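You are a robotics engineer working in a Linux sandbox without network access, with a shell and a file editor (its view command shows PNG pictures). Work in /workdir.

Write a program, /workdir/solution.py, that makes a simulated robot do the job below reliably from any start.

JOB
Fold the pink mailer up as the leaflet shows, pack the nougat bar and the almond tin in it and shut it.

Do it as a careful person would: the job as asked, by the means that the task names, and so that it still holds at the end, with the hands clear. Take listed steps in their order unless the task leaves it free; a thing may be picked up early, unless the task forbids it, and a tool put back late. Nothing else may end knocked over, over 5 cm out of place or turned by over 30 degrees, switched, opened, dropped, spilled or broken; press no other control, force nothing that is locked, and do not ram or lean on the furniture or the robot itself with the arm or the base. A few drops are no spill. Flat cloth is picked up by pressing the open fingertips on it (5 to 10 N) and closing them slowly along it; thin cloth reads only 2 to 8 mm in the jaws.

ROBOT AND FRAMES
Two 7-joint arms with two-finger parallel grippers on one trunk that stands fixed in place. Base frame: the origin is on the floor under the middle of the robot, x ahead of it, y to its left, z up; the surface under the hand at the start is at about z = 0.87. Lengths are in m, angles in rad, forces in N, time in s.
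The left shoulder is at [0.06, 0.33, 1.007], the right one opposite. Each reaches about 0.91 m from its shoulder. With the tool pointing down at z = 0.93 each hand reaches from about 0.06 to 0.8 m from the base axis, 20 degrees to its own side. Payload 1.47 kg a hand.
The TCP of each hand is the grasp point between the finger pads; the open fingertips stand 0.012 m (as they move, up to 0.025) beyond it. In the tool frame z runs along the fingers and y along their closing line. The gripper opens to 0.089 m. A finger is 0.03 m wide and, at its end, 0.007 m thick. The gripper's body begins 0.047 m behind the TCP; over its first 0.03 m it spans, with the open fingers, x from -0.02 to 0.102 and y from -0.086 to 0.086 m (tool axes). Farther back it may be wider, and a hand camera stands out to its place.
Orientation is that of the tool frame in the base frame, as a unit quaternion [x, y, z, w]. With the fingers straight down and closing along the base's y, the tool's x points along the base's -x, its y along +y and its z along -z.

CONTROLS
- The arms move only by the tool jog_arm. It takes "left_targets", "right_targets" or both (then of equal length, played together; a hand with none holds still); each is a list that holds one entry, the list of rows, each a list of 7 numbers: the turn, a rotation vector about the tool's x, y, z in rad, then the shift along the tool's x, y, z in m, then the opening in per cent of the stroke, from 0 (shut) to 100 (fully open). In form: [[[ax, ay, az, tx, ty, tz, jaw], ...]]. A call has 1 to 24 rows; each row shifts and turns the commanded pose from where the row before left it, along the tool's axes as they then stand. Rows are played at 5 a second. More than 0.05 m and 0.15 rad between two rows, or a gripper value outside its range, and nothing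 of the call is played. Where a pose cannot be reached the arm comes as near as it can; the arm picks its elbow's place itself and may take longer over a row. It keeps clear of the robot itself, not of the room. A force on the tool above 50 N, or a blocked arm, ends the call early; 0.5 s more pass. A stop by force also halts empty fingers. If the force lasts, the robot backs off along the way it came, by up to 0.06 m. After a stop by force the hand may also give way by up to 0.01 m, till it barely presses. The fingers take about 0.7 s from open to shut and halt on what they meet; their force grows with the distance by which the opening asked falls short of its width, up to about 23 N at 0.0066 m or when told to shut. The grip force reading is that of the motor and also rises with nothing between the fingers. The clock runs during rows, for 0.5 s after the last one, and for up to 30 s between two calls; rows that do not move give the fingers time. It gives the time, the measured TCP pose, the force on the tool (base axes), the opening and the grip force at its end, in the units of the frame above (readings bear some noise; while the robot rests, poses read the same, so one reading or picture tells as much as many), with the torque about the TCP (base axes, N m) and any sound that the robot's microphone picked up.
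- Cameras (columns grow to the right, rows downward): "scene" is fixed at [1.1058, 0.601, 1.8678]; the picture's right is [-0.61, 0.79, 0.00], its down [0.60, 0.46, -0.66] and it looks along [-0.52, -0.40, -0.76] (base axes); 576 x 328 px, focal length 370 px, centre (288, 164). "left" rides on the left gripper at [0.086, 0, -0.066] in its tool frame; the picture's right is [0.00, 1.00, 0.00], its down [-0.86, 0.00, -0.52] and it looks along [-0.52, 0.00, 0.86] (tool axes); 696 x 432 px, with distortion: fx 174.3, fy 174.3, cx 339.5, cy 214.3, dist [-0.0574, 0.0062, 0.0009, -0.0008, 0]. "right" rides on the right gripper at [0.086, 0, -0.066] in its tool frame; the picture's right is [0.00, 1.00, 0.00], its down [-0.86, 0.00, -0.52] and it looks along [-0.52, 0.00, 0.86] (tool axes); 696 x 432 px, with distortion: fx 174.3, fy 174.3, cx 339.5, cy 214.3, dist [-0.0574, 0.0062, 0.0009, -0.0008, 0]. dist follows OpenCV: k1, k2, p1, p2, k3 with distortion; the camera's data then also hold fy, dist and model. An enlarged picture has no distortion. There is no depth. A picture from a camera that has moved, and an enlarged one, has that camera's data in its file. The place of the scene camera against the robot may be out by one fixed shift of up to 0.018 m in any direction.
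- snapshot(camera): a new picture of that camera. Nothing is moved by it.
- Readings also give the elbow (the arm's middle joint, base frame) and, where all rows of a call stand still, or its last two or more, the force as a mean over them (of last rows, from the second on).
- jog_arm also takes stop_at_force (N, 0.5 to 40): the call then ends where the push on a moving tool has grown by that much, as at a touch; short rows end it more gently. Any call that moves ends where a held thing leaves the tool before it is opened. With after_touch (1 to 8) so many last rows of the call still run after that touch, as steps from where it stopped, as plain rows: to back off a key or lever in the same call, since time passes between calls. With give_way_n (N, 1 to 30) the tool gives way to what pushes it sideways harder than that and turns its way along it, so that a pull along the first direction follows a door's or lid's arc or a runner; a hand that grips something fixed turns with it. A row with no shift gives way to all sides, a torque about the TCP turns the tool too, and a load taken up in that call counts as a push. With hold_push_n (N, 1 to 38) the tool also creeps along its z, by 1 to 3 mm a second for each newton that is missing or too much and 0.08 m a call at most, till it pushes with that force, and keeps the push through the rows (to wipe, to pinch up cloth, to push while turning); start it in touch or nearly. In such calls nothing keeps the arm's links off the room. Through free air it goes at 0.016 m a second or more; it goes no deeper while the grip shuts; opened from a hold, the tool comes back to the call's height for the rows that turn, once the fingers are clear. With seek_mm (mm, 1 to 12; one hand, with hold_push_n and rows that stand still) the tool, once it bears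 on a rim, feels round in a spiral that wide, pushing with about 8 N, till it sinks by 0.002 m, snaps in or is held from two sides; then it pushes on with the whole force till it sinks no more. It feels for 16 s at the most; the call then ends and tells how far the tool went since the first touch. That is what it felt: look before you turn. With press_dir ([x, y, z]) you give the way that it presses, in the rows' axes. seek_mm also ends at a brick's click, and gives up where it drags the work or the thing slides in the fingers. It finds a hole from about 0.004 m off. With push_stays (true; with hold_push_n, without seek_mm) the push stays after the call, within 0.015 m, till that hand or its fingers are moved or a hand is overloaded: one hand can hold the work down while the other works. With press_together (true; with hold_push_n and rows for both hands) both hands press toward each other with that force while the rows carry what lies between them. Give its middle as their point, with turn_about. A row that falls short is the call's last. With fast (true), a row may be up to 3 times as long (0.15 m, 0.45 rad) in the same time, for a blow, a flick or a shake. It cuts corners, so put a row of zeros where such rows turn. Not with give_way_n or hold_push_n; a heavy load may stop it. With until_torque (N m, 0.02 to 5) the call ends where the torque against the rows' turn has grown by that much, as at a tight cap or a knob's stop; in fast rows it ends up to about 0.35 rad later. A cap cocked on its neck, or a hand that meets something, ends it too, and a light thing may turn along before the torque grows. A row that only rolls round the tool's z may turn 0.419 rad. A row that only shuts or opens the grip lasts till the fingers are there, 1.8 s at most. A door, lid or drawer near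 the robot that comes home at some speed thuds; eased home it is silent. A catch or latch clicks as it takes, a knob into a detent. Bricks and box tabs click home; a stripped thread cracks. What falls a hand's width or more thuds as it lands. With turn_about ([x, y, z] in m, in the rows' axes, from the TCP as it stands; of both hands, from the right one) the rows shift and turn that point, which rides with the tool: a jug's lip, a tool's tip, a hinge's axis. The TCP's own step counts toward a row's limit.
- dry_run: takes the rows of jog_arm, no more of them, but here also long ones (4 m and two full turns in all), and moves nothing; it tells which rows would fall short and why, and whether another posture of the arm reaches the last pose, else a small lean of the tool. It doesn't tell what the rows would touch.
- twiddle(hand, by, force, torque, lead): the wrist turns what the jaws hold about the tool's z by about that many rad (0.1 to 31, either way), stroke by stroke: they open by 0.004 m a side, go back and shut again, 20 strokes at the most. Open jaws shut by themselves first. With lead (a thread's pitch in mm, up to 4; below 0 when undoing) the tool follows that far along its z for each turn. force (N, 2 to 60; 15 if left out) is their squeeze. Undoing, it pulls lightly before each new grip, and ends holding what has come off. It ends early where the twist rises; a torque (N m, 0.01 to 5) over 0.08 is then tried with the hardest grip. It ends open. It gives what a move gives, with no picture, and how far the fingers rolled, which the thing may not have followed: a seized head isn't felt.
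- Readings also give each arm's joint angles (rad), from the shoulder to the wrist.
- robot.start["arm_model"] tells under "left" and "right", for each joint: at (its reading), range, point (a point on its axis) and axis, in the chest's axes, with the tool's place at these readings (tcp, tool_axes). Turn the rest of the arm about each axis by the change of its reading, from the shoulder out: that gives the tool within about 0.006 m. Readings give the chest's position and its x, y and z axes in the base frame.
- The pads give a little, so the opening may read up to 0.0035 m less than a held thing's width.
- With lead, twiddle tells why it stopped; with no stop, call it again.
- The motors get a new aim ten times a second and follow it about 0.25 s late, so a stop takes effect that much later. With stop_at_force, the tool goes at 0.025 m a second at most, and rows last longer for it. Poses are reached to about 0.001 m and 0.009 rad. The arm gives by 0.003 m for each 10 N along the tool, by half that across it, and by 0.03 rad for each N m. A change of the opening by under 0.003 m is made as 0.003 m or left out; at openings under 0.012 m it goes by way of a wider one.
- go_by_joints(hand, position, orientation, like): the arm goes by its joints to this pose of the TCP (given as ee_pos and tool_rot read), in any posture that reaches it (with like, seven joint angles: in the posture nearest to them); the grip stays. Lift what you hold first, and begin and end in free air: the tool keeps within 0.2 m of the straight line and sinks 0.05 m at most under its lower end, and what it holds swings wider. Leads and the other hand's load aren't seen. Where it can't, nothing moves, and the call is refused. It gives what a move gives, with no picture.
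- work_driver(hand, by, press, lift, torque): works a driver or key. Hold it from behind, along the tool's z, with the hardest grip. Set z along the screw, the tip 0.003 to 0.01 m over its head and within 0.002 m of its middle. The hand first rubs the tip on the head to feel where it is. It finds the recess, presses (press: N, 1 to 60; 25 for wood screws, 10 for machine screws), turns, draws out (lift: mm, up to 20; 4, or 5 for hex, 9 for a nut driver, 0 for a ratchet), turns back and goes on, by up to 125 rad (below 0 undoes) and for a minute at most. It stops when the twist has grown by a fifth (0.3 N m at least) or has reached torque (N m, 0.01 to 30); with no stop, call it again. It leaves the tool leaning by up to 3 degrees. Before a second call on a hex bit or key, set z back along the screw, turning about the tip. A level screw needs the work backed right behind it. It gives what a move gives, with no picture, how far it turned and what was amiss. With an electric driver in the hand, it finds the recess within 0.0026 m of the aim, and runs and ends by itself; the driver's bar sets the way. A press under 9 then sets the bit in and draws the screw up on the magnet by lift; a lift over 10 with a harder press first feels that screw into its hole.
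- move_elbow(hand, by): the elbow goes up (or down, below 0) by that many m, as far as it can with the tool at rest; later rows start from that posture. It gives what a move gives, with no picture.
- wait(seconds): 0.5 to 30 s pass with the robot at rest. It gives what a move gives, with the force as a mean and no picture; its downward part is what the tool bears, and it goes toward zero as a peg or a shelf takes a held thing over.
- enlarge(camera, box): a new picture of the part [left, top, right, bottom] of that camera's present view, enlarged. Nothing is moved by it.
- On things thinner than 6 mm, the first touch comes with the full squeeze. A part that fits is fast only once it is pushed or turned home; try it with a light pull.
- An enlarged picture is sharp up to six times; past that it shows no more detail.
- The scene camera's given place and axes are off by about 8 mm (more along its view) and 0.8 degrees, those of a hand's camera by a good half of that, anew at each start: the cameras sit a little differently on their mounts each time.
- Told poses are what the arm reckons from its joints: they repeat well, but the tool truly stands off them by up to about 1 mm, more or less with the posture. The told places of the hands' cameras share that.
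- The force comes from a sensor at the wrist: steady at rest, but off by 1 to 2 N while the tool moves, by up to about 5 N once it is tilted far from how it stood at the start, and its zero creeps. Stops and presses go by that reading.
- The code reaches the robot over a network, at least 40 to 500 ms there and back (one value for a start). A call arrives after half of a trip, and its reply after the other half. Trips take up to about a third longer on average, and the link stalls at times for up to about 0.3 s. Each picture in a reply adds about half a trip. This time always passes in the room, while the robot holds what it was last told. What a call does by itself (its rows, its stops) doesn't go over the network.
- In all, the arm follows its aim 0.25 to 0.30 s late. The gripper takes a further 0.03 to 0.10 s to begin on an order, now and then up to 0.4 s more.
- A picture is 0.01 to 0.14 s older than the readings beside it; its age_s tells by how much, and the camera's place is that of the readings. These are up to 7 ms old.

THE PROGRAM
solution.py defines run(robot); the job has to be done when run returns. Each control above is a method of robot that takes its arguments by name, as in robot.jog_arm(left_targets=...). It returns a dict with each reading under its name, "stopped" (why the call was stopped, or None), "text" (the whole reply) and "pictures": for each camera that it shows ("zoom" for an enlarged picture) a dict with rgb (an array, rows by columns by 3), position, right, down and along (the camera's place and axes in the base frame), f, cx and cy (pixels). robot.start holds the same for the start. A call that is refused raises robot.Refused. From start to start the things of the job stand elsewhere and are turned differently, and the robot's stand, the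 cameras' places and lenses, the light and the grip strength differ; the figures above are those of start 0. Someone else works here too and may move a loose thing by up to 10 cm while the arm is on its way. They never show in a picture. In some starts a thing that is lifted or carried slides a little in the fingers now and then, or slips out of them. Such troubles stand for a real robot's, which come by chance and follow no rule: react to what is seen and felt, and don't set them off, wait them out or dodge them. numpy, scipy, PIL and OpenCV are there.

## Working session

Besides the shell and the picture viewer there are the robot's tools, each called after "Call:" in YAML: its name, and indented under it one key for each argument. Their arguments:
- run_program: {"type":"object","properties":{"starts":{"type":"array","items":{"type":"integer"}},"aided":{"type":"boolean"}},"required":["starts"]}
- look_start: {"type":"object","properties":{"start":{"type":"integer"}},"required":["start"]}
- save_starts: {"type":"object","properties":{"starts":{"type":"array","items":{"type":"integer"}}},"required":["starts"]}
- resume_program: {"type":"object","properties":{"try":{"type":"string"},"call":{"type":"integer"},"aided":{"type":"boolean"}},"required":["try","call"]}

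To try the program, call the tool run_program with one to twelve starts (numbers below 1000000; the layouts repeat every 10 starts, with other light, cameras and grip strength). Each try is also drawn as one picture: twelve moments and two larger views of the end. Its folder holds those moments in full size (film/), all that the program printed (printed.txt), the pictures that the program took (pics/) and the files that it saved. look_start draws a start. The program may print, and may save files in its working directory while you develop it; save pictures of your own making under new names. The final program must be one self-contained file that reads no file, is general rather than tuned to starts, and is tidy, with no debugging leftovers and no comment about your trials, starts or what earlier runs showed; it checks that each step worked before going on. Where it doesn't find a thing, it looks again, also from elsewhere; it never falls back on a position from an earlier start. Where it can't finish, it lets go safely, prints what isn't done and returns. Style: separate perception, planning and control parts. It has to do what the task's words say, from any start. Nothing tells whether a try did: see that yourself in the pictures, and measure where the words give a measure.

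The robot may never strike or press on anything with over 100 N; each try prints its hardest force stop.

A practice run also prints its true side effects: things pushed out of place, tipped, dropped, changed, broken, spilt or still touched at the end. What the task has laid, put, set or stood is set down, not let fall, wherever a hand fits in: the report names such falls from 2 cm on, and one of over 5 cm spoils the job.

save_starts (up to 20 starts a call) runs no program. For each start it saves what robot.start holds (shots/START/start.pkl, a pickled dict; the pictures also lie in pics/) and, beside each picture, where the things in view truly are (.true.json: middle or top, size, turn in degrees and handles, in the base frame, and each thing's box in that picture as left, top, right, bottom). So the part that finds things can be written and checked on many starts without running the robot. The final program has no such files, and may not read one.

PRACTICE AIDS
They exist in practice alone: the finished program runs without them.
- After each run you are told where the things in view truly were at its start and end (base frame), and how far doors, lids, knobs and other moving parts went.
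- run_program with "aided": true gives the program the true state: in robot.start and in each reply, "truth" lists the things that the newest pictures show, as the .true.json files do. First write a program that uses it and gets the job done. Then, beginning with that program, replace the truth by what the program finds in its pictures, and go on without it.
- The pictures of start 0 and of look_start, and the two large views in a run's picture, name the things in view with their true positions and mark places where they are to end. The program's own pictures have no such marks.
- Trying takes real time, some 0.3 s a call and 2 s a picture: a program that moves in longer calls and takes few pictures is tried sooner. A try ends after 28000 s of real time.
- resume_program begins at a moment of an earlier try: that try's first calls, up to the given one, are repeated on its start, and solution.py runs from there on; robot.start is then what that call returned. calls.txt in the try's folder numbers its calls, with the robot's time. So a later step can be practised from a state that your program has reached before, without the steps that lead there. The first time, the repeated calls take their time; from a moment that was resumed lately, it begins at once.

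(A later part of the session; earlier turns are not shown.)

```bash
cd /workdir/runs; awk '/== .*roll in and lock the left/{f=1} f' 047_start23/log.txt | grep -v "hardest press" | cut -c1-170
```

```text
== #227 508s roll in and lock the left side wall
#228 L24 r moved=[0.  0.3],-0 err=[-2.7 -1.1],-0.0 cov=0.88 
  !! #244 lock_roll:5<roll_side:13 heard: click, click
#256 L25 rr moved=[ 1.1 -0.8],0 err=[-1.5 -1.8],-0.2 cov=0.89 LI=90/89 LO=90/90 LT=90/91
== #256 571s roll in and lock the right side wall
#264 L26 lr moved=[1.2 3.7],-0 err=[0.9 2.1],-0.0 cov=0.95 
#268 L27 r moved=[-0.   2.6],0 err=[1. 2.],0.5 cov=0.87 
  !! #281 lock_roll:5<roll_side:13 heard: click, click
#294 L28 rr moved=[ 0.3 -0.2],0 err=[-0.7  1.6],0.6 cov=0.85 RI=90/86 RO=90/90 RT=90/93
== #294 664s fold in the right wing
#295 L29 r moved=[-0.  -0.2],0 err=[-0.8  1.3],0.7 cov=0.80 
#308 L30 rr moved=[-11.6  -1.6],-3 err=[-16.7  -1. ],-2.2 cov=0.67 RW=-5/62
  NOT DONE #308 back=89 front=90 LBE=90 LFE=90 LI=90 LO=90 LT=90 lid=-4 RBE=90 RFE=90 RI=90 RO=90 RT=90 RW=-5 tuck=18
#310 L31 r moved=[-0.2 -0.2],-0 err=[-16.3  -1.5],-2.4 cov=0.69 RW=-5/62
#315 L32 lr moved=[13.4  6. ],3 err=[1.  3.7],-0.2 cov=0.80 RW=-5/62
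#320 L33 r moved=[0.7 3.8],-0 err=[0.9 3.2],-0.2 cov=0.81 RW=-5/62
#334 L34 rr moved=[-0.  -0.5],0 err=[0.7 3.2],0.1 cov=0.88 RW=82/82
== #334 773s fold in the left wing
#342 L35 lr moved=[-5.5 -5. ],-0 err=[-1.8 -1.3],-0.2 cov=0.87 
#346 L36 r moved=[-0.7 -1.8],-0 err=[-2.4 -1.4],-0.2 cov=0.59 
#358 L37 rr moved=[ 0.7 -2.9],-0 err=[ 2. -5.],-0.7 cov=0.72 LW=97/81 RW=76/82
== #358 836s pack the nougat bar
#363 L38 lr moved=[-1.4  3.7],-0 err=[-1.3 -2. ],-0.4 cov=0.86 
#371 L39 l moved=[0.8 0.1],0 err=[-0.5 -1.8],0.1 cov=0.82 
#380 L40 lr moved=[-1.4  7.3],-0 err=[-1.9 -2.4],-0.3 cov=0.85 
   in tray nougat bar [ 1.  -7.   2.7] [ 5.5 -6.9 12. ]
== #380 881s draw the bar to the front wall
   in tray nougat bar [ 1.  -7.   2.7] [ 5.5 -6.9 12. ]
  TROUBLE #382 something is in the way of the right hand
#389 L43 lr moved=[20.9 34.2],-6 err=[-1.7 -1.9],-0.4 cov=0.92 
   in tray nougat bar [ -1.  -19.    2.7] [ -0.7 -16.   12. ]
  NOT DONE #389 back=89 front=90 LBE=90 LFE=90 LI=90 LO=90 LT=90 LW=84 lid=4 RBE=90 RFE=90 RI=90 RO=90 RT=90 RW=83 tuck=17
   in tray nougat bar [ -1.  -19.    2.7] [ -0.7 -16.   12. ]
#398 L46 lr moved=[ 0.3 -1.9],-0 err=[-1.6 -2.4],-0.4 cov=0.89 
   in tray nougat bar [ -5.  -27.    2.7] [ -1.3 -26.1  12. ]
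== #398 925s pack the almond tin
#403 L48 r moved=[-0.7 -2.4],-0 err=[-2.6 -1.7],-0.2 cov=0.75 
#408 L49 lr moved=[0.9 0.2],-0 err=[-1.7 -1.5],-0.3 cov=0.88 
#416 L50 r moved=[-1.   0.1],0 err=[-2.6 -1.4],-0.1 cov=0.82 
#424 L51 lr moved=[ 0.9 10. ],0 err=[-2.5 -1.5],-0.1 cov=0.88 
   in tray almond tin [-1.  14.   2.7] [-0.9 16.6 13. ]
== #424 981s crease the tuck flap
#426 L53 r moved=[-0.5  0. ],-0 err=[-3.  -1.4],-0.1 cov=0.76 
#429 L54 r moved=[-2.2 -0.5],-0 err=[-3.  -1.3],-0.2 cov=0.75 
#439 L55 r moved=[-1.4 -0.7],0 err=[-4.2 -2.1],0.1 cov=0.78 lid=-32/-33 tuck=66/67
== #439 1026s shut the lid
#463 L56 lr moved=[-48.3  14.9],20 err=[-2.3 -3.1],0.4 cov=0.83 lid=56/53 RW=82/88 tuck=54/54
  NOT DONE #463 back=89 front=90 LBE=90 LFE=90 LI=90 LO=90 LT=90 LW=87 lid=56 RBE=90 RFE=90 RI=90 RO=90 RT=90 RW=82 tuck=54
  TROUBLE #465 something is in the way of the left hand
  !! #467 let_go:11 left hand out of reach, approached as far as the arm can: row 5 (row 5: the arm is stretched; short by 0.005 m and 0.0 rad)
  !! #468 let_go:11 left hand out of reach, approached as far as the arm can: row 1 (row 1: the arm is stretched; short by 0.006 m and 0.0 rad)
#473 L57 lr moved=[ 1.4 26.3],-7 err=[-1.9 -3.3],0.3 cov=0.90 lid=57/54 tuck=60/60
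  NOT DONE #473 back=89 front=90 LBE=90 LFE=90 LI=90 LO=90 LT=90 LW=85 lid=57 RBE=90 RFE=90 RI=90 RO=90 RT=90 RW=90 tuck=60
  TROUBLE #475 something is in the way of the left hand
#483 L58 lr moved=[ 2.7 27.8],-9 err=[-1.6 -3.7],-0.3 cov=0.90 lid=57/54 tuck=62/61
  NOT DONE #483 back=89 front=90 LBE=90 LFE=90 LI=90 LO=90 LT=90 LW=89 lid=57 RBE=90 RFE=90 RI=90 RO=90 RT=90 RW=90 tuck=62
  TROUBLE #485 something is in the way of the left hand
#492 L59 lr moved=[ 0.7 25.6],-8 err=[-1.  -4.3],-0.4 cov=0.92 lid=58/55 tuck=62/60
  NOT DONE #492 back=89 front=90 LBE=90 LFE=90 LI=90 LO=90 LT=90 LW=91 lid=58 RBE=90 RFE=90 RI=90 RO=90 RT=90 RW=89 tuck=62
END #492 1157s
```

```bash
cd /workdir/dev; cat > fl.sh <<'E'
#!/bin/bash
# fl.sh RUN FROM TO : calls of full.txt without joints
awk -v a=$2 -v b=$3 '/^#[0-9]+ /{n=substr($1,2)+0; if(n>=a&&n<=b)print}' /workdir/runs/$1/full.txt | grep -vE "enlarge|snapshot| wait *$" | sed -E 's/ el=[0-9]+ q=[-0-9,]+//g; s/ +/ /g' | cut -c1-${4:-165}
E
chmod +x fl.sh; ./fl.sh 047_start23 296 304; echo; ./fl.sh 047_start23 380 383; echo; ./fl.sh 047_start23 439 452; echo; for s in 20 21 22 23 24 26 27 28; do echo "-- $s"; grep -E "swing_lid:5|fold_wing:7|pin:11" ../runs/047_start$s/full.txt | sed -E 's/ el=[0-9]+ q=[-0-9,]+//g; s/ +/ /g; s/^#[0-9]+ [0-9]+s //; s/op=0.0//' | cut -c1-120; done
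```

```text
#296 673s hover:2<fold_wing:5 r tip=[252.7 47.9 174.3] F=[0 0 1] op=0.0 
#297 676s hover:2<fold_wing:5 r tip=[155.2 97.4 63.2] F=[0 0 0] op=0.0 
#298 678s fold_wing:6 r tip=[104.2 96.8 64. ] F=[0 0 1] op=0.0 
#299 681s fold_wing:7 r tip=[93.3 47.8 84. ] F=[5 3 0] op=0.0 RW=52 
#300 684s fold_wing:7 r tip=[55.8 47. 92.5] F=[ 8 -1 5] op=0.0 off=[-10.7 8.4],8 RW=106 lid=15 
#301 691s fold_wing:8 wait off=[-10.9 8.3],8 
#302 693s fold_wing:9 r tip=[ 96. 37.8 156.6] F=[0 0 1] op=0.0 off=[ 5.6 -0.9],-1 RW=62 lid=-4 
#303 694s step_away:1<fold_wing:10 r tip=[155.8 18.2 156.4] F=[0 0 0] op=0.0 off=[ 5.2 -0.8],-1 
#304 698s look_from:2<glance:3 r tip=[189.6 21.1 263.3] F=[0 0 1] op=0.0 off=[ 5.2 -0.8],-1 

#380 L40 lr moved=[-1.4 7.3],-0 err=[-1.9 -2.4],-0.3 cov=0.85 
#381 889s hover:2<draw_bar:5 r tip=[ 0.4 -19.8 81.5] F=[0 0 0] op=80.8 off=[22.7 36.3],-6 lid=4 RT=92 
#382 893s draw_bar:6 r tip=[ 0.8 -21.5 21.3] F=[-1 -1 3] op=81.3 off=[22.7 36.2],-6 STOP stopped in row 2 (right hand): the force
#383 894s let_go:10 r tip=[ -0.1 -20.9 23.4] F=[0 0 0] op=88.8 off=[22.7 36.2],-6 

#439 L55 r moved=[-1.4 -0.7],0 err=[-4.2 -2.1],0.1 cov=0.78 lid=-32/-33 tuck=66/67
#440 1031s hover:2<swing_lid:3 r tip=[-28. 140.9 168.2] F=[0 0 0] op=0.0 off=[3.6 1.9],0 
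#441 1033s swing_lid:4<shut:2 r tip=[-28.1 141. 97. ] F=[0 0 0] op=0.0 off=[3.6 1.9],0 
#442 1037s swing_lid:5<shut:2 r tip=[-27.8 -13.8 114.3] F=[-1 0 1] op=0.0 off=[ -0.8 -62.8],37 lid=12 tuck=60 back=91 LT=95 STOP stopped in row 16 (left hand): the h
#443 1039s swing_lid:5<shut:2 r tip=[-26.9 -14.2 114.5] F=[-1 0 1] op=0.0 off=[ -2.7 -69.3],36 lid=9 
#444 1045s swing_lid:6<shut:2 wait off=[ -2.7 -69.3],36 
#445 1048s swing_lid:7<shut:2 r tip=[-27.4 53.1 152.3] F=[0 0 1] op=0.0 off=[ -2.7 -69.3],36 lid=5 LI=86 
#446 1049s tuck_in:2<shut:3 r tip=[-26.8 31.3 176.7] F=[0 0 1] op=86.1 off=[ -2.7 -69.3],36 
#447 1052s tuck_in:3<shut:3 r tip=[-26.1 -35.9 143.1] F=[ 2 -2 14] op=89.9 off=[-24.9 -61.6],32 lid=30 tuck=82 RT=94 RW=84 LW=84 
#448 1057s tuck_in:4<shut:3 r tip=[-26.8 -17.1 105.1] F=[ 0 -1 1] op=39.2 off=[-46.5 20.3],23 tuck=80 lid=63 RW=88 LW=88 
#449 1060s tuck_in:5<shut:3 r tip=[-27.7 -25.9 85.1] F=[0 0 1] op=42.4 off=[-48.7 22.8],22 tuck=76 lid=71 
#450 1063s tuck_in:6<shut:3 r tip=[-27.3 -44.8 84. ] F=[ 0 -1 2] op=63.7 off=[-47.7 19. ],20 tuck=68 lid=78 
#451 1066s tuck_in:7<shut:3 r tip=[-26.7 -46.6 68.2] F=[ 1 4 14] op=66.4 off=[-47.8 18.7],20 tuck=43 lid=87 
#452 1068s tuck_in:8<shut:3 r tip=[-27.1 -47.3 120.9] F=[ 0 -1 0] op=63.7 off=[-47.8 18.5],20 tuck=54 lid=59 

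-- 20
fold_wing:7 r tip=[93.1 49.3 83.6] F=[ 5 3 -1]  RW=57 
fold_wing:7 r tip=[52.3 46.6 88.7] F=[ 2 -2 1]  off=[-2. 3.2],1 RW=157 lid=-24 
fold_wing:7 r tip=[-91.3 40.1 78.6] F=[-4 4 -1]  LW=70 
fold_wing:7 r tip=[-53.8 40.5 89. ] F=[-3 -1 0]  LW=150 
pin:11<crease_tuck:1 l tip=[97.3 -1.8 61.3] F=[ 7 4 21] op=62.4 off=[-3. -0.4],0 
swing_lid:5<shut:2 r tip=[-26.8 -14.8 114.7] F=[1 1 3]  lid=54 back=91 
-- 21
fold_wing:7 r tip=[92.6 48.5 83.6] F=[5 3 0]  RW=57 
fold_wing:7 r tip=[52.3 46.7 88.6] F=[ 3 -1 0]  off=[-2.9 3.2],1 RW=156 lid=-24 
fold_wing:7 r tip=[-91.7 40.3 78.4] F=[-4 4 0]  LW=72 
fold_wing:7 r tip=[-54. 39.8 88.2] F=[-2 -1 0]  LW=151 
pin:11<crease_tuck:1 l tip=[97.4 -2.4 61.2] F=[ 7 3 21] op=63.1 
swing_lid:5<shut:2 r tip=[-28.4 -13.9 114.6] F=[0 1 2]  lid=54 
-- 22
fold_wing:7 r tip=[92.8 49.2 84.6] F=[5 3 0]  RW=52 
fold_wing:7 r tip=[52.4 46.5 89.5] F=[ 3 -1 0]  off=[-3.7 3.5],1 RW=154 lid=-24 
fold_wing:7 r tip=[-91.8 39.4 78.1] F=[-4 4 2]  LW=67 
fold_wing:7 r tip=[-54.5 39.1 88.4] F=[-3 -1 0]  off=[0.9 3.3],-1 LW=147 lid=-19 
pin:11<crease_tuck:1 l tip=[97.9 -1.6 61.9] F=[ 8 3 21] op=63.2 RFE=91 
swing_lid:5<shut:2 r tip=[-28.5 -14.9 115.4] F=[-1 1 2]  RW=89 lid=55 
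-- 23
fold_wing:7 r tip=[93.3 47.8 84. ] F=[5 3 0]  RW=52 
fold_wing:7 r tip=[55.8 47. 92.5] F=[ 8 -1 5]  off=[-10.7 8.4],8 RW=106 lid=15 
fold_wing:7 r tip=[90.5 33.2 69.2] F=[1 0 0]  off=[-1.1 -2.8],0 RW=65 
fold_wing:7 r tip=[56.4 31.9 84.2] F=[ 2 -2 0]  off=[-4.2 -1.6],1 RW=139 lid=-11 
fold_wing:7 r tip=[-92.1 31.5 68.9] F=[-3 2 1]  LW=71 
fold_wing:7 r tip=[-56.9 29.3 85.9] F=[-3 -1 0]  LW=136 LT=90 lid=-1 
pin:11<crease_tuck:1 l tip=[98. -2.8 62.2] F=[ 8 3 21] op=63.7 
swing_lid:5<shut:2 r tip=[-27.8 -13.8 114.3] F=[-1 0 1]  off=[ -0.8 -62.8],37 lid=12 tuck=60 back=91 LT=95 STOP stopped 
swing_lid:5<shut:2 r tip=[-26.9 -14.2 114.5] F=[-1 0 1]  off=[ -2.7 -69.3],36 lid=9 
-- 24
fold_wing:7 r tip=[93.1 48.4 84.8] F=[4 2 0]  RW=55 
fold_wing:7 r tip=[53.3 46.4 89.6] F=[ 2 -2 0]  off=[-2.8 2.2],1 RW=155 lid=-24 
fold_wing:7 r tip=[-92.2 40.2 78.5] F=[-2 3 1]  LW=69 
fold_wing:7 r tip=[-55.1 39.7 88.7] F=[-2 -1 0]  off=[0.5 3.8],-1 LW=147 lid=-20 
pin:11<crease_tuck:1 l tip=[97.2 -2.3 61.8] F=[ 7 4 21] op=62.4 
swing_lid:5<shut:2 r tip=[-28.4 -14.5 114.2] F=[0 0 2]  lid=54 tuck=60 
-- 26
fold_wing:7 r tip=[93.3 47.6 83.8] F=[4 3 0]  RW=56 
fold_wing:7 r tip=[53.1 45.5 88.4] F=[ 2 -1 0]  off=[-4.4 2.8],1 RW=151 lid=-26 
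fold_wing:7 r tip=[-91.9 41.9 78.8] F=[-4 3 1]  off=[ 2.9 -1.6],1 LW=58 
fold_wing:7 r tip=[-54.2 41.2 88.2] F=[-2 -2 0]  off=[2.6 3.1],-1 LW=152 lid=-17 
pin:11<crease_tuck:1 l tip=[98.4 -2.4 61.5] F=[ 8 4 21] op=63.1 
swing_lid:5<shut:2 r tip=[-27.8 -14.3 114.3] F=[ 0 -1 2]  lid=54 LW=88 
-- 27
fold_wing:7 r tip=[92.6 48.3 84.6] F=[5 3 0]  RW=56 
fold_wing:7 r tip=[53.1 46.2 89.4] F=[ 2 -1 -1]  RW=157 front=88 lid=-23 
fold_wing:7 r tip=[-92. 38.9 77.6] F=[-3 2 0]  off=[ 3.1 -0.3],1 LW=66 
fold_wing:7 r tip=[-55.7 38.8 88.5] F=[-2 -1 -1]  off=[2.1 4. ],-1 LW=142 
pin:11<crease_tuck:1 l tip=[97.2 -2.5 62.5] F=[ 6 4 20] op=62.7 
swing_lid:5<shut:2 r tip=[-29.1 -12.1 118.3] F=[-1 0 0]  off=[ -3.5 -60.2],34 lid=12 tuck=57 back=91 LT=95 STOP stopped 
swing_lid:5<shut:2 r tip=[-28.7 -14.2 114.5] F=[-1 0 0]  off=[ -5.3 -64.6],33 
-- 28
fold_wing:7 r tip=[92.4 46.9 83.2] F=[4 3 0]  off=[-3.3 -0.5],-0 RW=55 
fold_wing:7 r tip=[53.2 44.6 88.8] F=[ 3 -2 0]  off=[-5.4 2.2],1 RW=150 lid=-23 
fold_wing:7 r tip=[-92.4 40. 77.6] F=[-3 3 0]  off=[ 3.3 -0.5],1 LW=62 RW=87 
fold_wing:7 r tip=[-56.5 38.4 87.5] F=[-2 -1 0]  off=[2. 3.1],-1 LW=148 lid=-12 
pin:11<crease_tuck:1 l tip=[96.8 -2.7 62.3] F=[ 7 5 22] op=62.9 
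swing_lid:5<shut:2 r tip=[-28. -14.8 115.6] F=[0 1 2]  RW=89 lid=54 tuck=62 LW=88 
```

```bash
cd /workdir/dev; ls; wc -l geom.py see.py plan.py ctl.py job.py; cat job.py
```

```text
base.py
chk.py
chk2.py
cl.py
ctl.py
dat.py
dbg.py
e1.py
e2.py
e3.py
ed.py
ev.py
ex.py
fl.sh
geom.py
job.py
job_040.py
job_old.py
kin.py
kk.py
lg.sh
lk.py
mk.sh
mock.py
plan.py
r1.py
r_full.py
rect.py
see.py
sm.sh
t1.py
t2.py
vt.py
vt2.py
vt3.py
vt4.py
vt5.py
vt6.py
vt7.py
vt8.py
x1.py
x2.py
  230 geom.py
  426 see.py
  345 plan.py
  157 ctl.py
  697 job.py
 1855 total


# ----------------------------------------------------------------------------------------
# The job
# ----------------------------------------------------------------------------------------

WALL_STATION = Pose(0.49, -0.15, TABLE_Z, np.radians(180.0))
SIDE_STATION = {'right': Pose(0.53, -0.05, TABLE_Z, np.radians(-115.0)),
                'left': Pose(0.48, -0.07, TABLE_Z, np.radians(100.0))}
BAR_PARKING = Pose(0.64, -0.54, TABLE_Z, np.radians(-20.0))
TABLE_PART = {'left': Pose(0.60, 0.22, TABLE_Z, 0.0), 'right': Pose(0.60, -0.30, TABLE_Z, 0.0)}
LOOKOUT = {'left': (np.array([0.38, 0.14, 1.19]), tool_attitude(0.0, 30.0, 180.0), None),
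           'right': (np.array([0.43, -0.38, 1.16]), tool_attitude(0.0, 30.0, 180.0), None)}
NEARER = moved(LOOKOUT['right'], [0.02, 0.11, 0.0])
FARTHER = {'left': moved(LOOKOUT['left'], [0.14, -0.02, 0.0]), 'right': moved(LOOKOUT['right'], [0.12, 0.08, 0.0])}
OVER_LEAFLET = 1.24
OTHER = {'left': 'right', 'right': 'left'}
WALL_HAND = {'front': 'left', 'back': 'right'}
TRIES = 4

Step = namedtuple('Step', 'name act done outcomes swept', defaults=((), ()))


def ears_of(wall, angle):
    return {f'{side} {wall} ear': angle for side in SIDES}


def roll_of(side, outer, top, inner):
    return {side + ' outer': outer, side + ' top': top, side + ' inner': inner}


class Job:
    """The steps of the job, and what is known of the things on the table."""

    def __init__(self, robot):
        self.hands = Hands(robot)
        self.eyes = Eyes(robot, self.hands)
        self.box, self.angles = None, {}
        self.views, self.glances, self.tray_views = [], [], []
        self.locked = set()
        self.handle = None
        self.load = None

    def angle(self, crease):
        return self.angles.get(crease, 0.0)

    def lid(self):
        """The lid's angle as it would be on the back wall of the finished tray."""
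        return self.angle('lid') + self.angle('back') - TRAY['back']

    def placed(self, path, frame=None):
        frame = frame or self.box
        return [(frame.point(tcp), frame.axes @ attitude, opening) for tcp, attitude, opening in path]

    def local(self, position, attitude):
        return self.box.local(position), self.box.axes.T @ attitude

    def move(self, hand, path, **options):
        return self.hands.move(hand, self.placed(path), **options)

    def hover(self, hand, path):
        """Comes to rest in free air, and takes bearings there."""
        self.move(hand, path, dwell=1)
        self.hands.take_bearings(hand)

    def step_away(self, hand, offset, **options):
        self.hands.move(hand, [self.hands.shifted(hand, self.box.axes @ offset)], roughly=True, **options)

    def rise(self, hand):
        """A waypoint over the hand, as high as clears the box and the arm reaches."""
        position, _ = self.hands.aim[hand]
        ceiling = np.interp(np.linalg.norm((position - SHOULDER[hand])[:2]), (0.53, 0.66), (1.15, 1.02))
        return np.array([*position[:2], max(position[2], min(ceiling, position[2] + 0.12))]), None, None

    def withdraw(self, *hands):
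        self.hands.move_together({hand: [self.rise(hand), LOOKOUT[hand]] for hand in hands}, dwell=1, roughly=True)
        for hand in hands:
            self.hands.take_bearings(hand)
            self.hands.go_plainly(hand, *LOOKOUT[hand][:2])

    def get_ready(self):
        """The left hand may stand over the leaflet, so it comes to its place high up."""
        high = {'right': LOOKOUT['right'][0][2], 'left': OVER_LEAFLET}
        for hand, height in high.items():
            position, _ = self.hands.aim[hand]
            goal, attitude = np.array([*LOOKOUT[hand][0][:2], height]), LOOKOUT[hand][1]
            self.hands.move(hand, [(np.array([*position[:2], max(position[2], height)]), None, 0.0)], roughly=True)
            self.hands.go_plainly(hand, goal, attitude)
            self.hands.move(hand, [(goal, attitude, None)], roughly=True)
        self.withdraw(*HANDS)

    def let_go(self):
        """Puts back what is carried, and brings both hands clear of the box."""
        for hand in HANDS:
            self.hands.take_bearings(hand)
        if self.load:
            self.put_back()
        self.handle = None
        for hand in ('right', 'left'):
            opening = self.hands.opening(hand)
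            if not self.on_lookout(hand):
                self.hands.move(hand, [(None, None, 0.0 if opening < 1.5 else min(opening + 18.0, STROKE))], dwell=3)
                self.hands.back_out(hand, 70.0)
                self.withdraw(hand)

    # --- looking

    def on_lookout(self, hand):
        return np.linalg.norm(self.hands.aim[hand][0] - LOOKOUT[hand][0]) < 0.03

    def free_hands(self):
        return [hand for hand in HANDS if self.on_lookout(hand)]

    def look_from(self, hand, waypoint, take):
        """The view that `take` gets from this waypoint; the hand then goes to its lookout."""
        self.hands.move(hand, [self.rise(hand), waypoint], dwell=2, roughly=True)
        view = take()
        self.withdraw(hand)
        return view

    def glance(self, waypoint=NEARER):
        """Withdraws the right hand by way of a further view of the box, which the next look makes use of."""
        points = outline_points(Shape(self.box, self.angles))
        self.glances.append(self.look_from('right', waypoint, lambda: self.eyes.photograph('right', points)))

    def survey(self, elsewhere=False):
        """Searches the whole table for the mailer."""
        views = [self.look_from(hand, FARTHER[hand], lambda: self.eyes.snapshot(hand)) if elsewhere else self.eyes.snapshot(hand)
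                 for hand in self.free_hands()]
        middle = Shape(Pose(0.55, -0.03, TABLE_Z, self.box.yaw if self.box else 0.0), self.angles)
        self.box = search(views, middle, 240.0, np.arange(0.0, 360.0, 8.0)).box

    def look(self, outcomes=(), swept=()):
        """Finds the mailer and its creases anew; see fit_mailer."""
        glances, self.glances = self.glances, []
        for attempt in range(TRIES):
            shape = Shape(self.box, self.angles)
            points = np.vstack([outline_points(Shape(self.box, {**self.angles, **outcome})) for outcome in [*outcomes, {}]])
            self.views = glances + [self.eyes.photograph(hand, points) for hand in self.free_hands()]
            found, glances = fit_mailer(self.views, shape, outcomes, swept, self.locked), []
            if coverage(self.views, found) < 0.5:
                self.survey(elsewhere=attempt > 0)
                continue
            self.box = found.box
            if found.box.is_near(shape.box, 25.0, 10.0):
                self.angles = found.angles
                return
        raise Trouble('the mailer is not to be seen')

    def find(self, item):
        """Where an item lies on the table: seen from its own hand, else from elsewhere."""
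        hand = item.hand
        takes = [lambda camera=camera: self.eyes.snapshot(camera) for camera in (hand, OTHER[hand], 'scene')]
        takes.insert(2, lambda: self.look_from(hand, FARTHER[hand], takes[0]))
        spot = best_sighting(item, (take() for take in takes), TABLE_PART[hand], 380.0)
        if spot is None:
            raise Trouble(f'the {item.name} is not to be seen')
        return spot

    def in_tray(self, item):
        """Where the last pictures show an item inside the box (mm, the box's frame), or None."""
        spot = best_sighting(item, self.tray_views + self.views, Pose(*self.box.point(CARD * UP), self.box.yaw), 64.0)
        place = None if spot is None else self.box.local(spot.origin)
        return place if place is not None and abs(place[1]) < 42.0 else None

    # --- the flat blank

    def stroke(self, goal):
        tracks = plan_stroke(self.box, goal)
        attitudes = {hand: reaching(hand, tracks[hand]) for hand in HANDS}

        def both(part, height):
            return {hand: [drag_stance(place, attitudes[hand], height) for place in tracks[hand][part]] for hand in HANDS}

        self.hands.move_together(both(slice(1), 90.0), roughly=True)
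        self.hands.move_together(both(slice(1), 12.0), dwell=1)
        self.hands.move_together(both(slice(1), -7.0), speed=0.035)
        self.hands.move_together(both(slice(1, None), -7.0), speed=0.06, dwell=1)
        self.withdraw(*HANDS)

    def at_wall_station(self):
        return self.box.is_near(WALL_STATION, 14.0, 5.0)

    def to_wall_station(self):
        for _ in range(12):
            if self.at_wall_station():
                return
            if self.angle('front') > 60.0:
                self.take_handle('right')
                self.carry(WALL_STATION)
                self.drop_handle()
            else:
                self.stroke(WALL_STATION)
            self.look()
        raise Trouble('the blank does not follow the fingers')

    def measure_blank(self):
        """Learns from views of the flat blank how the cameras sit on the hands."""
        views, shape = [], Shape(self.box, self.angles)
        for hand in HANDS:
            views.append(self.eyes.photograph(hand, outline_points(shape)))
            for roll in (-75.0, 75.0):
                self.hands.move(hand, [viewpoint(hand, self.box.point(30.0 * LIDWARD), roll)], spin=0.74, dwell=2, roughly=True)
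                views.append(self.eyes.photograph(hand, outline_points(shape)))
            self.withdraw(hand)
        shape, errors = calibrate(views, shape)
        if min(agreement([view], shape, 3.0)[1] for view in views) < 0.4:
            raise Trouble('the views of the blank disagree')
        self.eyes.errors.update(errors)

    def calibrated(self):
        return self.eyes.errors['left'].any()

    # --- the long walls

    def hold_down(self, hand, contact):
        self.hover(hand, [moved(contact, 90.0 * UP), moved(contact, 70.0 * UP)])
        self.move(hand, [moved(contact, -5.0 * UP)], stop_at_force=5.0)
        if self.local(*self.hands.pose(hand))[0][2] > contact[0][2] + 8.0:
            raise Trouble(f'something is in the way of the {hand} hand')
        self.hands.push(hand, [STAY], -UP, 32.0, dwell=6, push_stays=True)
        planned = self.box
        self.look()
        if not self.box.is_near(planned, 12.0, 5.0):
            raise Trouble('the mailer has been moved')

    def pry(self, wall):
        """Presses a pad against a free edge, and lifts it off the table by friction."""
        hand, start = WALL_HAND[wall], pry_stance(wall, 0.0, 8.0)
        inward = self.box.axes @ LIDWARD * -WALLS[wall]
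        self.hover(hand, [moved(start, 80.0 * UP), moved(start, 30.0 * UP)])
        self.move(hand, [moved(start, 8.0 * UP)], speed=0.1)
        self.move(hand, [moved(start, -6.0 * UP)], stop_at_force=4.0)
        self.hands.push(hand, [self.hands.shifted(hand, -0.5 * UP)], inward, 14.0, dwell=11)
        slip = self.hands.aim[hand][0] - self.box.point(pry_stance(wall, 0.0)[0])
        arc = self.placed([pry_stance(wall, angle) for angle in steps(0.0, 38.0, 2.0)])
        self.hands.push(hand, [moved(waypoint, slip) for waypoint in arc], inward, 14.0, dwell=4)
        self.hands.ease_off(hand, -25.0 * inward)
        self.withdraw(hand)

    def scoop(self, wall, path, **options):
        outside = scoop_stance(wall, 0.0, -12.0)
        self.hover(WALL_HAND[wall], [moved(outside, 90.0 * UP), moved(outside, 30.0 * UP)])
        self.move(WALL_HAND[wall], [outside], speed=0.1)
        self.move(WALL_HAND[wall], [scoop_stance(wall, 0.0, 3.0)] + path, **options)

    def overfold_wall(self, wall, begin, end):
        """Card springs back, so the wall is held well past upright; the arm's give is made up for."""
        hand, aim = WALL_HAND[wall], end
        self.move(hand, [wall_stance(wall, angle, 46.0) for angle in steps(begin, end, 6.0)], speed=0.06, dwell=4)
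        for _ in range(3):
            missing = end - pushed_to(wall, {}, *self.local(*self.hands.pose(hand)))
            if missing < 1.0:
                break
            aim = min(aim + 1.3 * missing, end + 22.0)
            self.move(hand, [wall_stance(wall, aim, 46.0)], speed=0.02, dwell=4)
        self.hands.rest(CREASE_S)
        self.move(hand, [wall_stance(wall, angle, 46.0) for angle in steps(aim, 66.0, 8.0)], speed=0.08)
        self.step_away(hand, 40.0 * WALLS[wall] * LIDWARD + 40.0 * UP)
        self.hands.ease_off(OTHER[hand], 90.0 * UP)
        self.withdraw(*HANDS)

    def raise_front_wall(self):
        self.to_wall_station()
        self.hold_down('right', floor_stance('front'))
        if self.angle('front') < 8.0:
            self.pry('front')
            self.look([{'front': 15.0}], ['front'])
        if self.angle('front') < 8.0:
            raise Trouble('the front wall has not come off the table')
        if self.angle('front') < 30.0:
            self.scoop('front', [scoop_stance('front', angle, 20.0) for angle in steps(10.0, 70.0, 15.0)], speed=0.05, dwell=14)
            self.step_away('left', -35.0 * LIDWARD + 25.0 * UP, speed=0.08)
        under = wall_stance('front', 28.0, 50.0)
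        self.move('left', [moved(under, -30.0 * LIDWARD + 30.0 * UP), moved(under, -30.0 * LIDWARD)], speed=0.08, dwell=1)
        self.move('left', [under], speed=0.06)
        self.overfold_wall('front', 28.0, 147.0)

    def raise_back_wall(self):
        self.to_wall_station()
        if self.angle('tuck') < 8.0:
            self.hold_down('left', lid_stance())
            self.pry('back')
            self.hands.ease_off('left', 90.0 * UP)
            self.angles['tuck'] = 19.0
        self.hold_down('left', floor_stance('back'))
        if self.angle('back') < 20.0:
            self.scoop('back', [scoop_stance('back', angle, 22.0) for angle in steps(0.0, 55.0, 5.0)], speed=0.08, dwell=8)
            self.step_away('right', 110.0 * LIDWARD + 10.0 * UP, speed=0.08)
        under = wall_stance('back', 14.0, 200.0)
        self.move('right', [moved(under, 60.0 * LIDWARD + 60.0 * UP), moved(under, 60.0 * LIDWARD)], speed=0.12, dwell=1)
        self.move('right', [under], speed=0.08)
        self.move('right', [wall_stance('back', angle, 200.0) for angle in steps(14.0, 90.0, 6.0)], speed=0.1)
        self.move('right', [wall_stance('back', 92.0, 46.0)], speed=0.1, dwell=1)
        self.overfold_wall('back', 92.0, 152.0)

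    # --- the left hand turns and holds the box by its front wall

    def take_handle(self, side):
        """Takes the end of the wall that leaves this side free, or the other if the wrist cannot turn so far."""
        camera = twist_of(self.box.axes @ handle_stance(side, 0.0)[1])
        if abs(wrap(camera - bearing_of('left', self.box.origin))) > np.radians(155.0):
< truncated lines 353-457 >
...stride_roll(side, height + 1.0, 0.0)], spin=0.15)
                    return
        raise Trouble(f'the {side} inner wall does not go in')

    def lock_roll(self, side):
        """The squeezing jaws draw the tabs down into their slots, and a push from above seats them."""
        clicks = self.hands.clicks
        for newtons, rows in ((30.0, 8), (38.0, 4), (38.0, 6)):
            if self.hands.clicks == clicks:
                self.hands.push('right', [STAY], -UP, newtons, dwell=rows)
        self.hands.move('right', [(None, None, 30.0)], dwell=4)
        self.hands.ease_off('right', 20.0 * UP)
        top = roll_top_stance(side)
        self.move('right', [astride_roll(side, 85.0, 30.0), moved(top, 20.0 * UP)], speed=0.1, dwell=3)
        self.move('right', [moved(top, 4.0 * UP)], speed=0.05)
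        self.hands.push('right', [STAY], -UP, 28.0, dwell=14)
        self.hands.ease_off('right', 40.0 * UP)
        if self.hands.clicks > clicks:
            self.angles.update({name: angle for name, angle in TRAY.items() if side in name or name in WALLS})
            self.locked |= {name for name in TRAY if side in name or name in WALLS}

    def roll_side(self, side):
        self.present(side)
        held = self.held()
        if self.angle(side + ' outer') < 30.0:
            if not self.locked:
                self.right_back_wall(side)
            self.raise_side(side, held)
        else:
            self.move('left', [moved(held, -3.0 * UP)], speed=0.05)
            self.hover('right', [moved(roll_stance(side, *ROLL_AGAIN[0]), 60.0 * UP)])
            self.move('right', [roll_stance(side, *entry) for entry in ROLL_AGAIN], speed=0.04, dwell=2)
        self.move('right', [roll_stance(side, *entry) for entry in ROLL_IN], speed=0.025)
        self.squeeze_roll(side)
        self.lock_roll(side)
        self.move('left', [held], dwell=1)
        self.glance()

    def fold_wing(self, side):
        self.present(side)
        lid = self.lid()
        start = wing_stance(side, lid, 0.0, 15.0)
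        outside = moved(start, 50.0 * SIDES[side] * ALONG)
        self.hover('right', [moved(outside, 40.0 * SIDES[side] * ALONG - 50.0 * LIDWARD + 50.0 * UP), outside])
        self.move('right', [start], speed=0.1)
        self.move('right', [wing_stance(side, lid, angle) for angle in steps(-10.0, 156.0, 9.0)], speed=0.05, dwell=1)
        self.hands.rest(CREASE_S)
        self.hands.back_out('right', 80.0)
        self.step_away('right', 60.0 * SIDES[side] * ALONG - 20.0 * LIDWARD)
        self.glance()

    def set_box_down(self):
        """Leaves the box free at the place where it is packed and shut."""
        if not self.box.is_near(SIDE_STATION['left'], 20.0, 8.0):
            self.present('left')
        if self.handle:
            self.drop_handle()
            self.look()

    # --- the bar and the tin

    def pick(self, item):
        hand, spot = item.hand, self.find(item)
        for _ in range(TRIES):
            expected = grip_frame(item, spot)
            self.hands.move(hand, self.placed([grip_stance(item.width + 26.0, 100.0)], expected), dwell=2, roughly=True)
            self.hands.take_bearings(hand)
            around = expected.point([[x, y, item.height] for x in (-90.0, 90.0) for y in (-90.0, 90.0)])
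            takes = (lambda: self.eyes.photograph(hand, around), lambda: self.eyes.snapshot(hand))
            spot = best_sighting(item, (take() for take in takes), expected, 130.0)
            if spot is None:
                raise Trouble(f'the {item.name} is not where it was seen')
            spot = grip_frame(item, spot)
            if spot.is_near(expected, 25.0, 20.0):
                break
        self.hands.move(hand, self.placed([grip_stance(item.width + 26.0, 35.0)], spot), speed=0.1)
        self.hands.feel_way(hand, self.placed([grip_stance(item.width + 26.0)], spot))
        self.hands.move(hand, self.placed([grip_stance(item.width + gap) for gap in (8.0, -4.0)], spot), dwell=3)
        self.load = item, spot
        if not self.has_load():
            raise Trouble(f'the {item.name} is not between the fingers')

    def has_load(self):
        item, _ = self.load
        return abs(self.hands.opening(item.hand) - item.width) < 2.6

    def carry_item(self, path, **options):
        self.hands.move(self.load[0].hand, path, speed=0.15, dwell=1, carrying=True, **options)
        if not self.has_load():
            raise Trouble(f'the {self.load[0].name} has slipped out of the fingers')

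    def set_down(self, spot):
        """Lowers the load till it bears, and lets it go unless it has come down on something else."""
        item, _ = self.load
        self.hands.move(item.hand, self.placed([holding_stance(item, -3.0)], spot), stop_at_force=4.0, carrying=True)
        height = spot.local(self.hands.pose(item.hand)[0])[2] - holding_stance(item, 0.0)[0][2]
        if height > 14.0:
            raise Trouble(f'the {item.name} has come down on something')
        self.hands.move(item.hand, self.placed([grip_stance(item.width + 8.0, max(height, 0.0) + 0.5)], spot), dwell=3)
        self.load = None
        self.hands.move(item.hand, self.placed([grip_stance(item.width + 8.0, 75.0)], spot), speed=0.08, dwell=1)

    def put_back(self):
        item, spot = self.load
        if self.has_load():
            top = self.rise(item.hand)
            over = self.placed([holding_stance(item, spot.local(top[0])[2] - holding_stance(item, 0.0)[0][2])], spot)
            self.hands.move(item.hand, [top] + over + self.placed([holding_stance(item, 25.0)], spot), speed=0.12, roughly=True)
            self.set_down(spot)
        self.load = None

    def park_bar(self):
        """The blank needs the room where the bar lies."""
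        self.pick(BAR)
        self.carry_item([self.hands.shifted('right', 20.0 * UP)] + self.placed([holding_stance(BAR, 20.0)], BAR_PARKING))
        self.set_down(BAR_PARKING)
        self.withdraw('right')

    def bar_parked(self):
        return np.linalg.norm(self.find(BAR).origin - BAR_PARKING.origin) < 0.04

    def put_in(self, item):
        """Carries an item low over the table to the front of the box, and lifts it in there."""
        self.set_box_down()
        self.pick(item)
        y, camera = SET_PLACE[item]
        before = Pose(*self.box.point(WAY_IN[item]), self.box.yaw + np.radians(camera))
        self.carry_item([self.hands.shifted(item.hand, 20.0 * UP)] + self.placed([holding_stance(item, 20.0)], before))
        planned = self.box
        self.look()
        if not self.box.is_near(planned, 20.0, 8.0):
            raise Trouble('the box has been moved')
        spot = Pose(*self.box.point([0.0, y, CARD]), self.box.yaw + np.radians(camera))
        over, = self.placed([holding_stance(item, 85.0)], spot)
        self.carry_item(self.placed([holding_stance(item, 90.0)], before) + [moved(over, -50.0 * MM * self.box.axes @ LIDWARD), over])
        self.hands.take_bearings(item.hand)
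        self.set_down(spot)
        self.glance_in(item.hand)

    def glance_in(self, hand):
        corners = [[x, y, z] for x in (-HALF_X, HALF_X) for y in (-HALF_Y, HALF_Y) for z in (0.0, RIM)]
        self.tray_views = [self.eyes.photograph(hand, self.box.point(corners))]
        self.withdraw(hand)

    def bar_in_front(self):
        place = self.in_tray(BAR)
        return place is not None and place[1] < BAR_Y + 5.0

    def draw_bar(self):
        """With one pad outside the front wall, the other draws the bar toward it: that makes room for the tin."""
        place = self.in_tray(BAR)
        wide = min((SET_PLACE[BAR][0] if place is None else place[1]) + BAR.width / 2.0 + 9.0, 27.0)
        narrow = BAR_Y + BAR.width / 2.0
        self.hover('right', [moved(drawing_stance(wide, 90.0), -60.0 * ALONG - 30.0 * LIDWARD), drawing_stance(wide, 70.0)])
        self.hands.feel_way('right', self.placed([drawing_stance(wide)]))
        self.move('right', [drawing_stance(y) for y in steps(wide, narrow, 4.0)], dwell=2)
        self.move('right', [drawing_stance(narrow + 6.0)], dwell=1)
        self.move('right', [drawing_stance(narrow + 6.0, 90.0)], speed=0.08, dwell=1)
        self.glance_in('right')

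    # --- the lid

    def pin(self):
        """The left hand holds the box down by a side wall."""
        if self.on_lookout('left'):
            self.set_box_down()
            contact, planned = pin_stance(), self.box
            inward = -np.cos(np.radians(11.0)) * UP - np.sin(np.radians(11.0)) * ALONG
            self.hover('left', [moved(contact, -70.0 * inward - 40.0 * LIDWARD), moved(contact, -25.0 * inward)])
            self.look()
            if not self.box.is_near(planned, 8.0, 3.0):
                raise Trouble('the box has been moved')
            self.move('left', [moved(contact, -3.0 * inward)], speed=0.05)
            self.hands.push('left', [STAY], self.box.axes @ inward, 22.0, dwell=10, push_stays=True)
            self.look()

    def crease_tuck(self):
        self.pin()
        lid, tuck = self.lid(), self.angle('tuck')
        self.hover('right', [moved(tuck_stance(lid, tuck, 60.0, -30.0), -100.0 * ALONG), tuck_stance(lid, tuck, 60.0, -30.0)])
        self.move('right', [tuck_stance(lid, tuck, 60.0)], speed=0.08)
        self.move('right', [tuck_stance(lid, tuck, opening) for opening in (45.0, 30.0, 16.0, 0.0)], dwell=3)
        if self.hands.opening('right') < 1.2:
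            raise Trouble('the tuck flap is not between the fingers')
        path = [tuck_stance(np.interp(angle, (tuck, 116.0), (lid, -62.0)), angle, 0.0) for angle in steps(tuck, 116.0, 8.0)]
        self.move('right', path, speed=0.06, dwell=1)
        self.hands.rest(CREASE_S)
        path = [tuck_stance(np.interp(angle, (68.0, 116.0), (-40.0, -62.0)), angle, 0.0) for angle in steps(116.0, 68.0, 8.0)]
        self.move('right', path, speed=0.06)
        self.move('right', [tuck_stance(-40.0, 68.0, 50.0)], dwell=3)
        self.move('right', [tuck_stance(-40.0, 68.0, 50.0, -25.0)], speed=0.08)
        self.withdraw('right')

    def swing_lid(self):
        """Creases the lid forward, so that it stands over the box by itself."""
        start = swinging_stance(-56.0)
        self.hover('right', [moved(start, 70.0 * UP - 70.0 * ALONG), moved(start, 70.0 * UP)])
        self.move('right', [start], speed=0.1)
        self.move('right', [swinging_stance(angle) for angle in steps(-56.0, 58.0, 8.0)], speed=0.08, dwell=1)
        self.hands.rest(CREASE_S)
        self.move('right', [swinging_stance(angle) for angle in steps(58.0, 8.0, 8.0)], speed=0.08, dwell=1)

    def tuck_in(self):
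        """One finger brings the lid down while the other bends the flap in behind the front wall."""
        self.move('right', [straddling_stance(0.0)], speed=0.06, dwell=2)
        self.move('right', [straddling_stance(angle) for angle in steps(0.0, 45.0, 8.0)], speed=0.06, dwell=1)
        self.move('right', [tucking_stance(*angles) for angles in TUCKING], speed=0.025, spin=0.25, dwell=1)
        self.move('right', [tucking_stance(*angles) for angles in ENTERING], speed=0.025, spin=0.25, dwell=1)
        self.move('right', [closing_stance(*entry) for entry in RELEASING], speed=0.025, spin=0.3, dwell=1)
        self.move('right', [closing_stance(angle, 0.0, 64.0) for angle in (82.0, 88.0, 95.0)], speed=0.03, dwell=6)
        self.hands.ease_off('right', 60.0 * UP)

    def shut(self):
        self.pin()
        self.swing_lid()
        self.tuck_in()
        self.hands.ease_off('left', 60.0 * UP)
        self.withdraw(*HANDS)
        self.hands.rest(3.0)
        self.glance(*self.placed([front_viewpoint()]))

    # --- the order of work

    def programme(self):
        """The leaflet's steps. `outcomes` are the angles at which a step may leave the creases."""
        def bent(crease, least):
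            return lambda: self.angle(crease) > least

        def ears(side):
            names = [f'{side} {wall} ear' for wall in WALLS]
            return Step(f'fold in the {side} ears', lambda: self.fold_ears(side), lambda: not self.open_ears(side),
                        [{'back': 83.0, **dict.fromkeys(names, 92.0)}], names)

        def roll(side):
            return Step(f'roll in and lock the {side} side wall', lambda: self.roll_side(side), lambda: side + ' top' in self.locked,
                        [roll_of(side, 90.0, 90.0, 90.0), roll_of(side, 52.0, 52.0, 66.0)])

        def wing(side):
            name = side + ' wing'
            return Step(f'fold in the {name}', lambda: self.fold_wing(side), bent(name, 74.0), [{name: 89.0}], [name])

        def pack(item):
            return Step(f'pack the {item.name}', lambda: self.put_in(item), lambda: self.in_tray(item) is not None)

        return [
            Step('move the bar aside', self.park_bar, self.bar_parked),
            Step('slide the blank within reach', self.to_wall_station, self.at_wall_station),
            Step('measure the blank', self.measure_blank, self.calibrated),
            Step('raise the front wall', self.raise_front_wall, bent('front', 76.0),
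                 [{'front': 86.0, **ears_of('front', -11.0)}], ['front']),
            Step('raise the back wall', self.raise_back_wall, bent('back', 78.0),
                 [{'back': 88.0, 'lid': -33.0, **ears_of('back', -34.0)}, {'back': 30.0, 'lid': -5.0}, {'tuck': 0.0}], ['back']),
            ears('right'), ears('left'), roll('left'), roll('right'), wing('right'), wing('left'),
            pack(BAR), Step('draw the bar to the front wall', self.draw_bar, self.bar_in_front), pack(TIN),
            Step('crease the tuck flap', self.crease_tuck, bent('tuck', 52.0), [{'lid': -33.0, 'tuck': 67.0}], ['tuck']),
            Step('shut the lid', self.shut, lambda: self.lid() > 84.0 and self.angle('tuck') > 80.0,
                 [{'lid': 91.0, 'tuck': 89.0}, {'lid': 50.0, 'tuck': 56.0}, {'lid': 80.0, 'tuck': 55.0}]),
        ]

    def achieve(self, step):
        """Does a step till a look shows that it is done."""
        for _ in range(TRIES):
            try:
                step.act()
            except Trouble as trouble:
                print(f'{step.name}: {trouble}')
                self.glances, self.tray_views = [], []
                self.let_go()
            self.look(step.outcomes, step.swept)
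            if step.done():
                return
        raise Trouble(f'{TRIES} tries have failed')

    def work(self):
        programme = self.programme()
        try:
            self.get_ready()
            self.survey()
            self.look()
            while programme:
                self.achieve(programme[0])
                programme.pop(0)
            print('The mailer is folded, packed and shut.')
        except Trouble as trouble:
            print(f'Stopped: {trouble}. Not done: ' + '; '.join(step.name for step in programme) + '.')
            with suppress(Trouble):
                self.let_go()


def run(robot):
    Job(robot).work()
```

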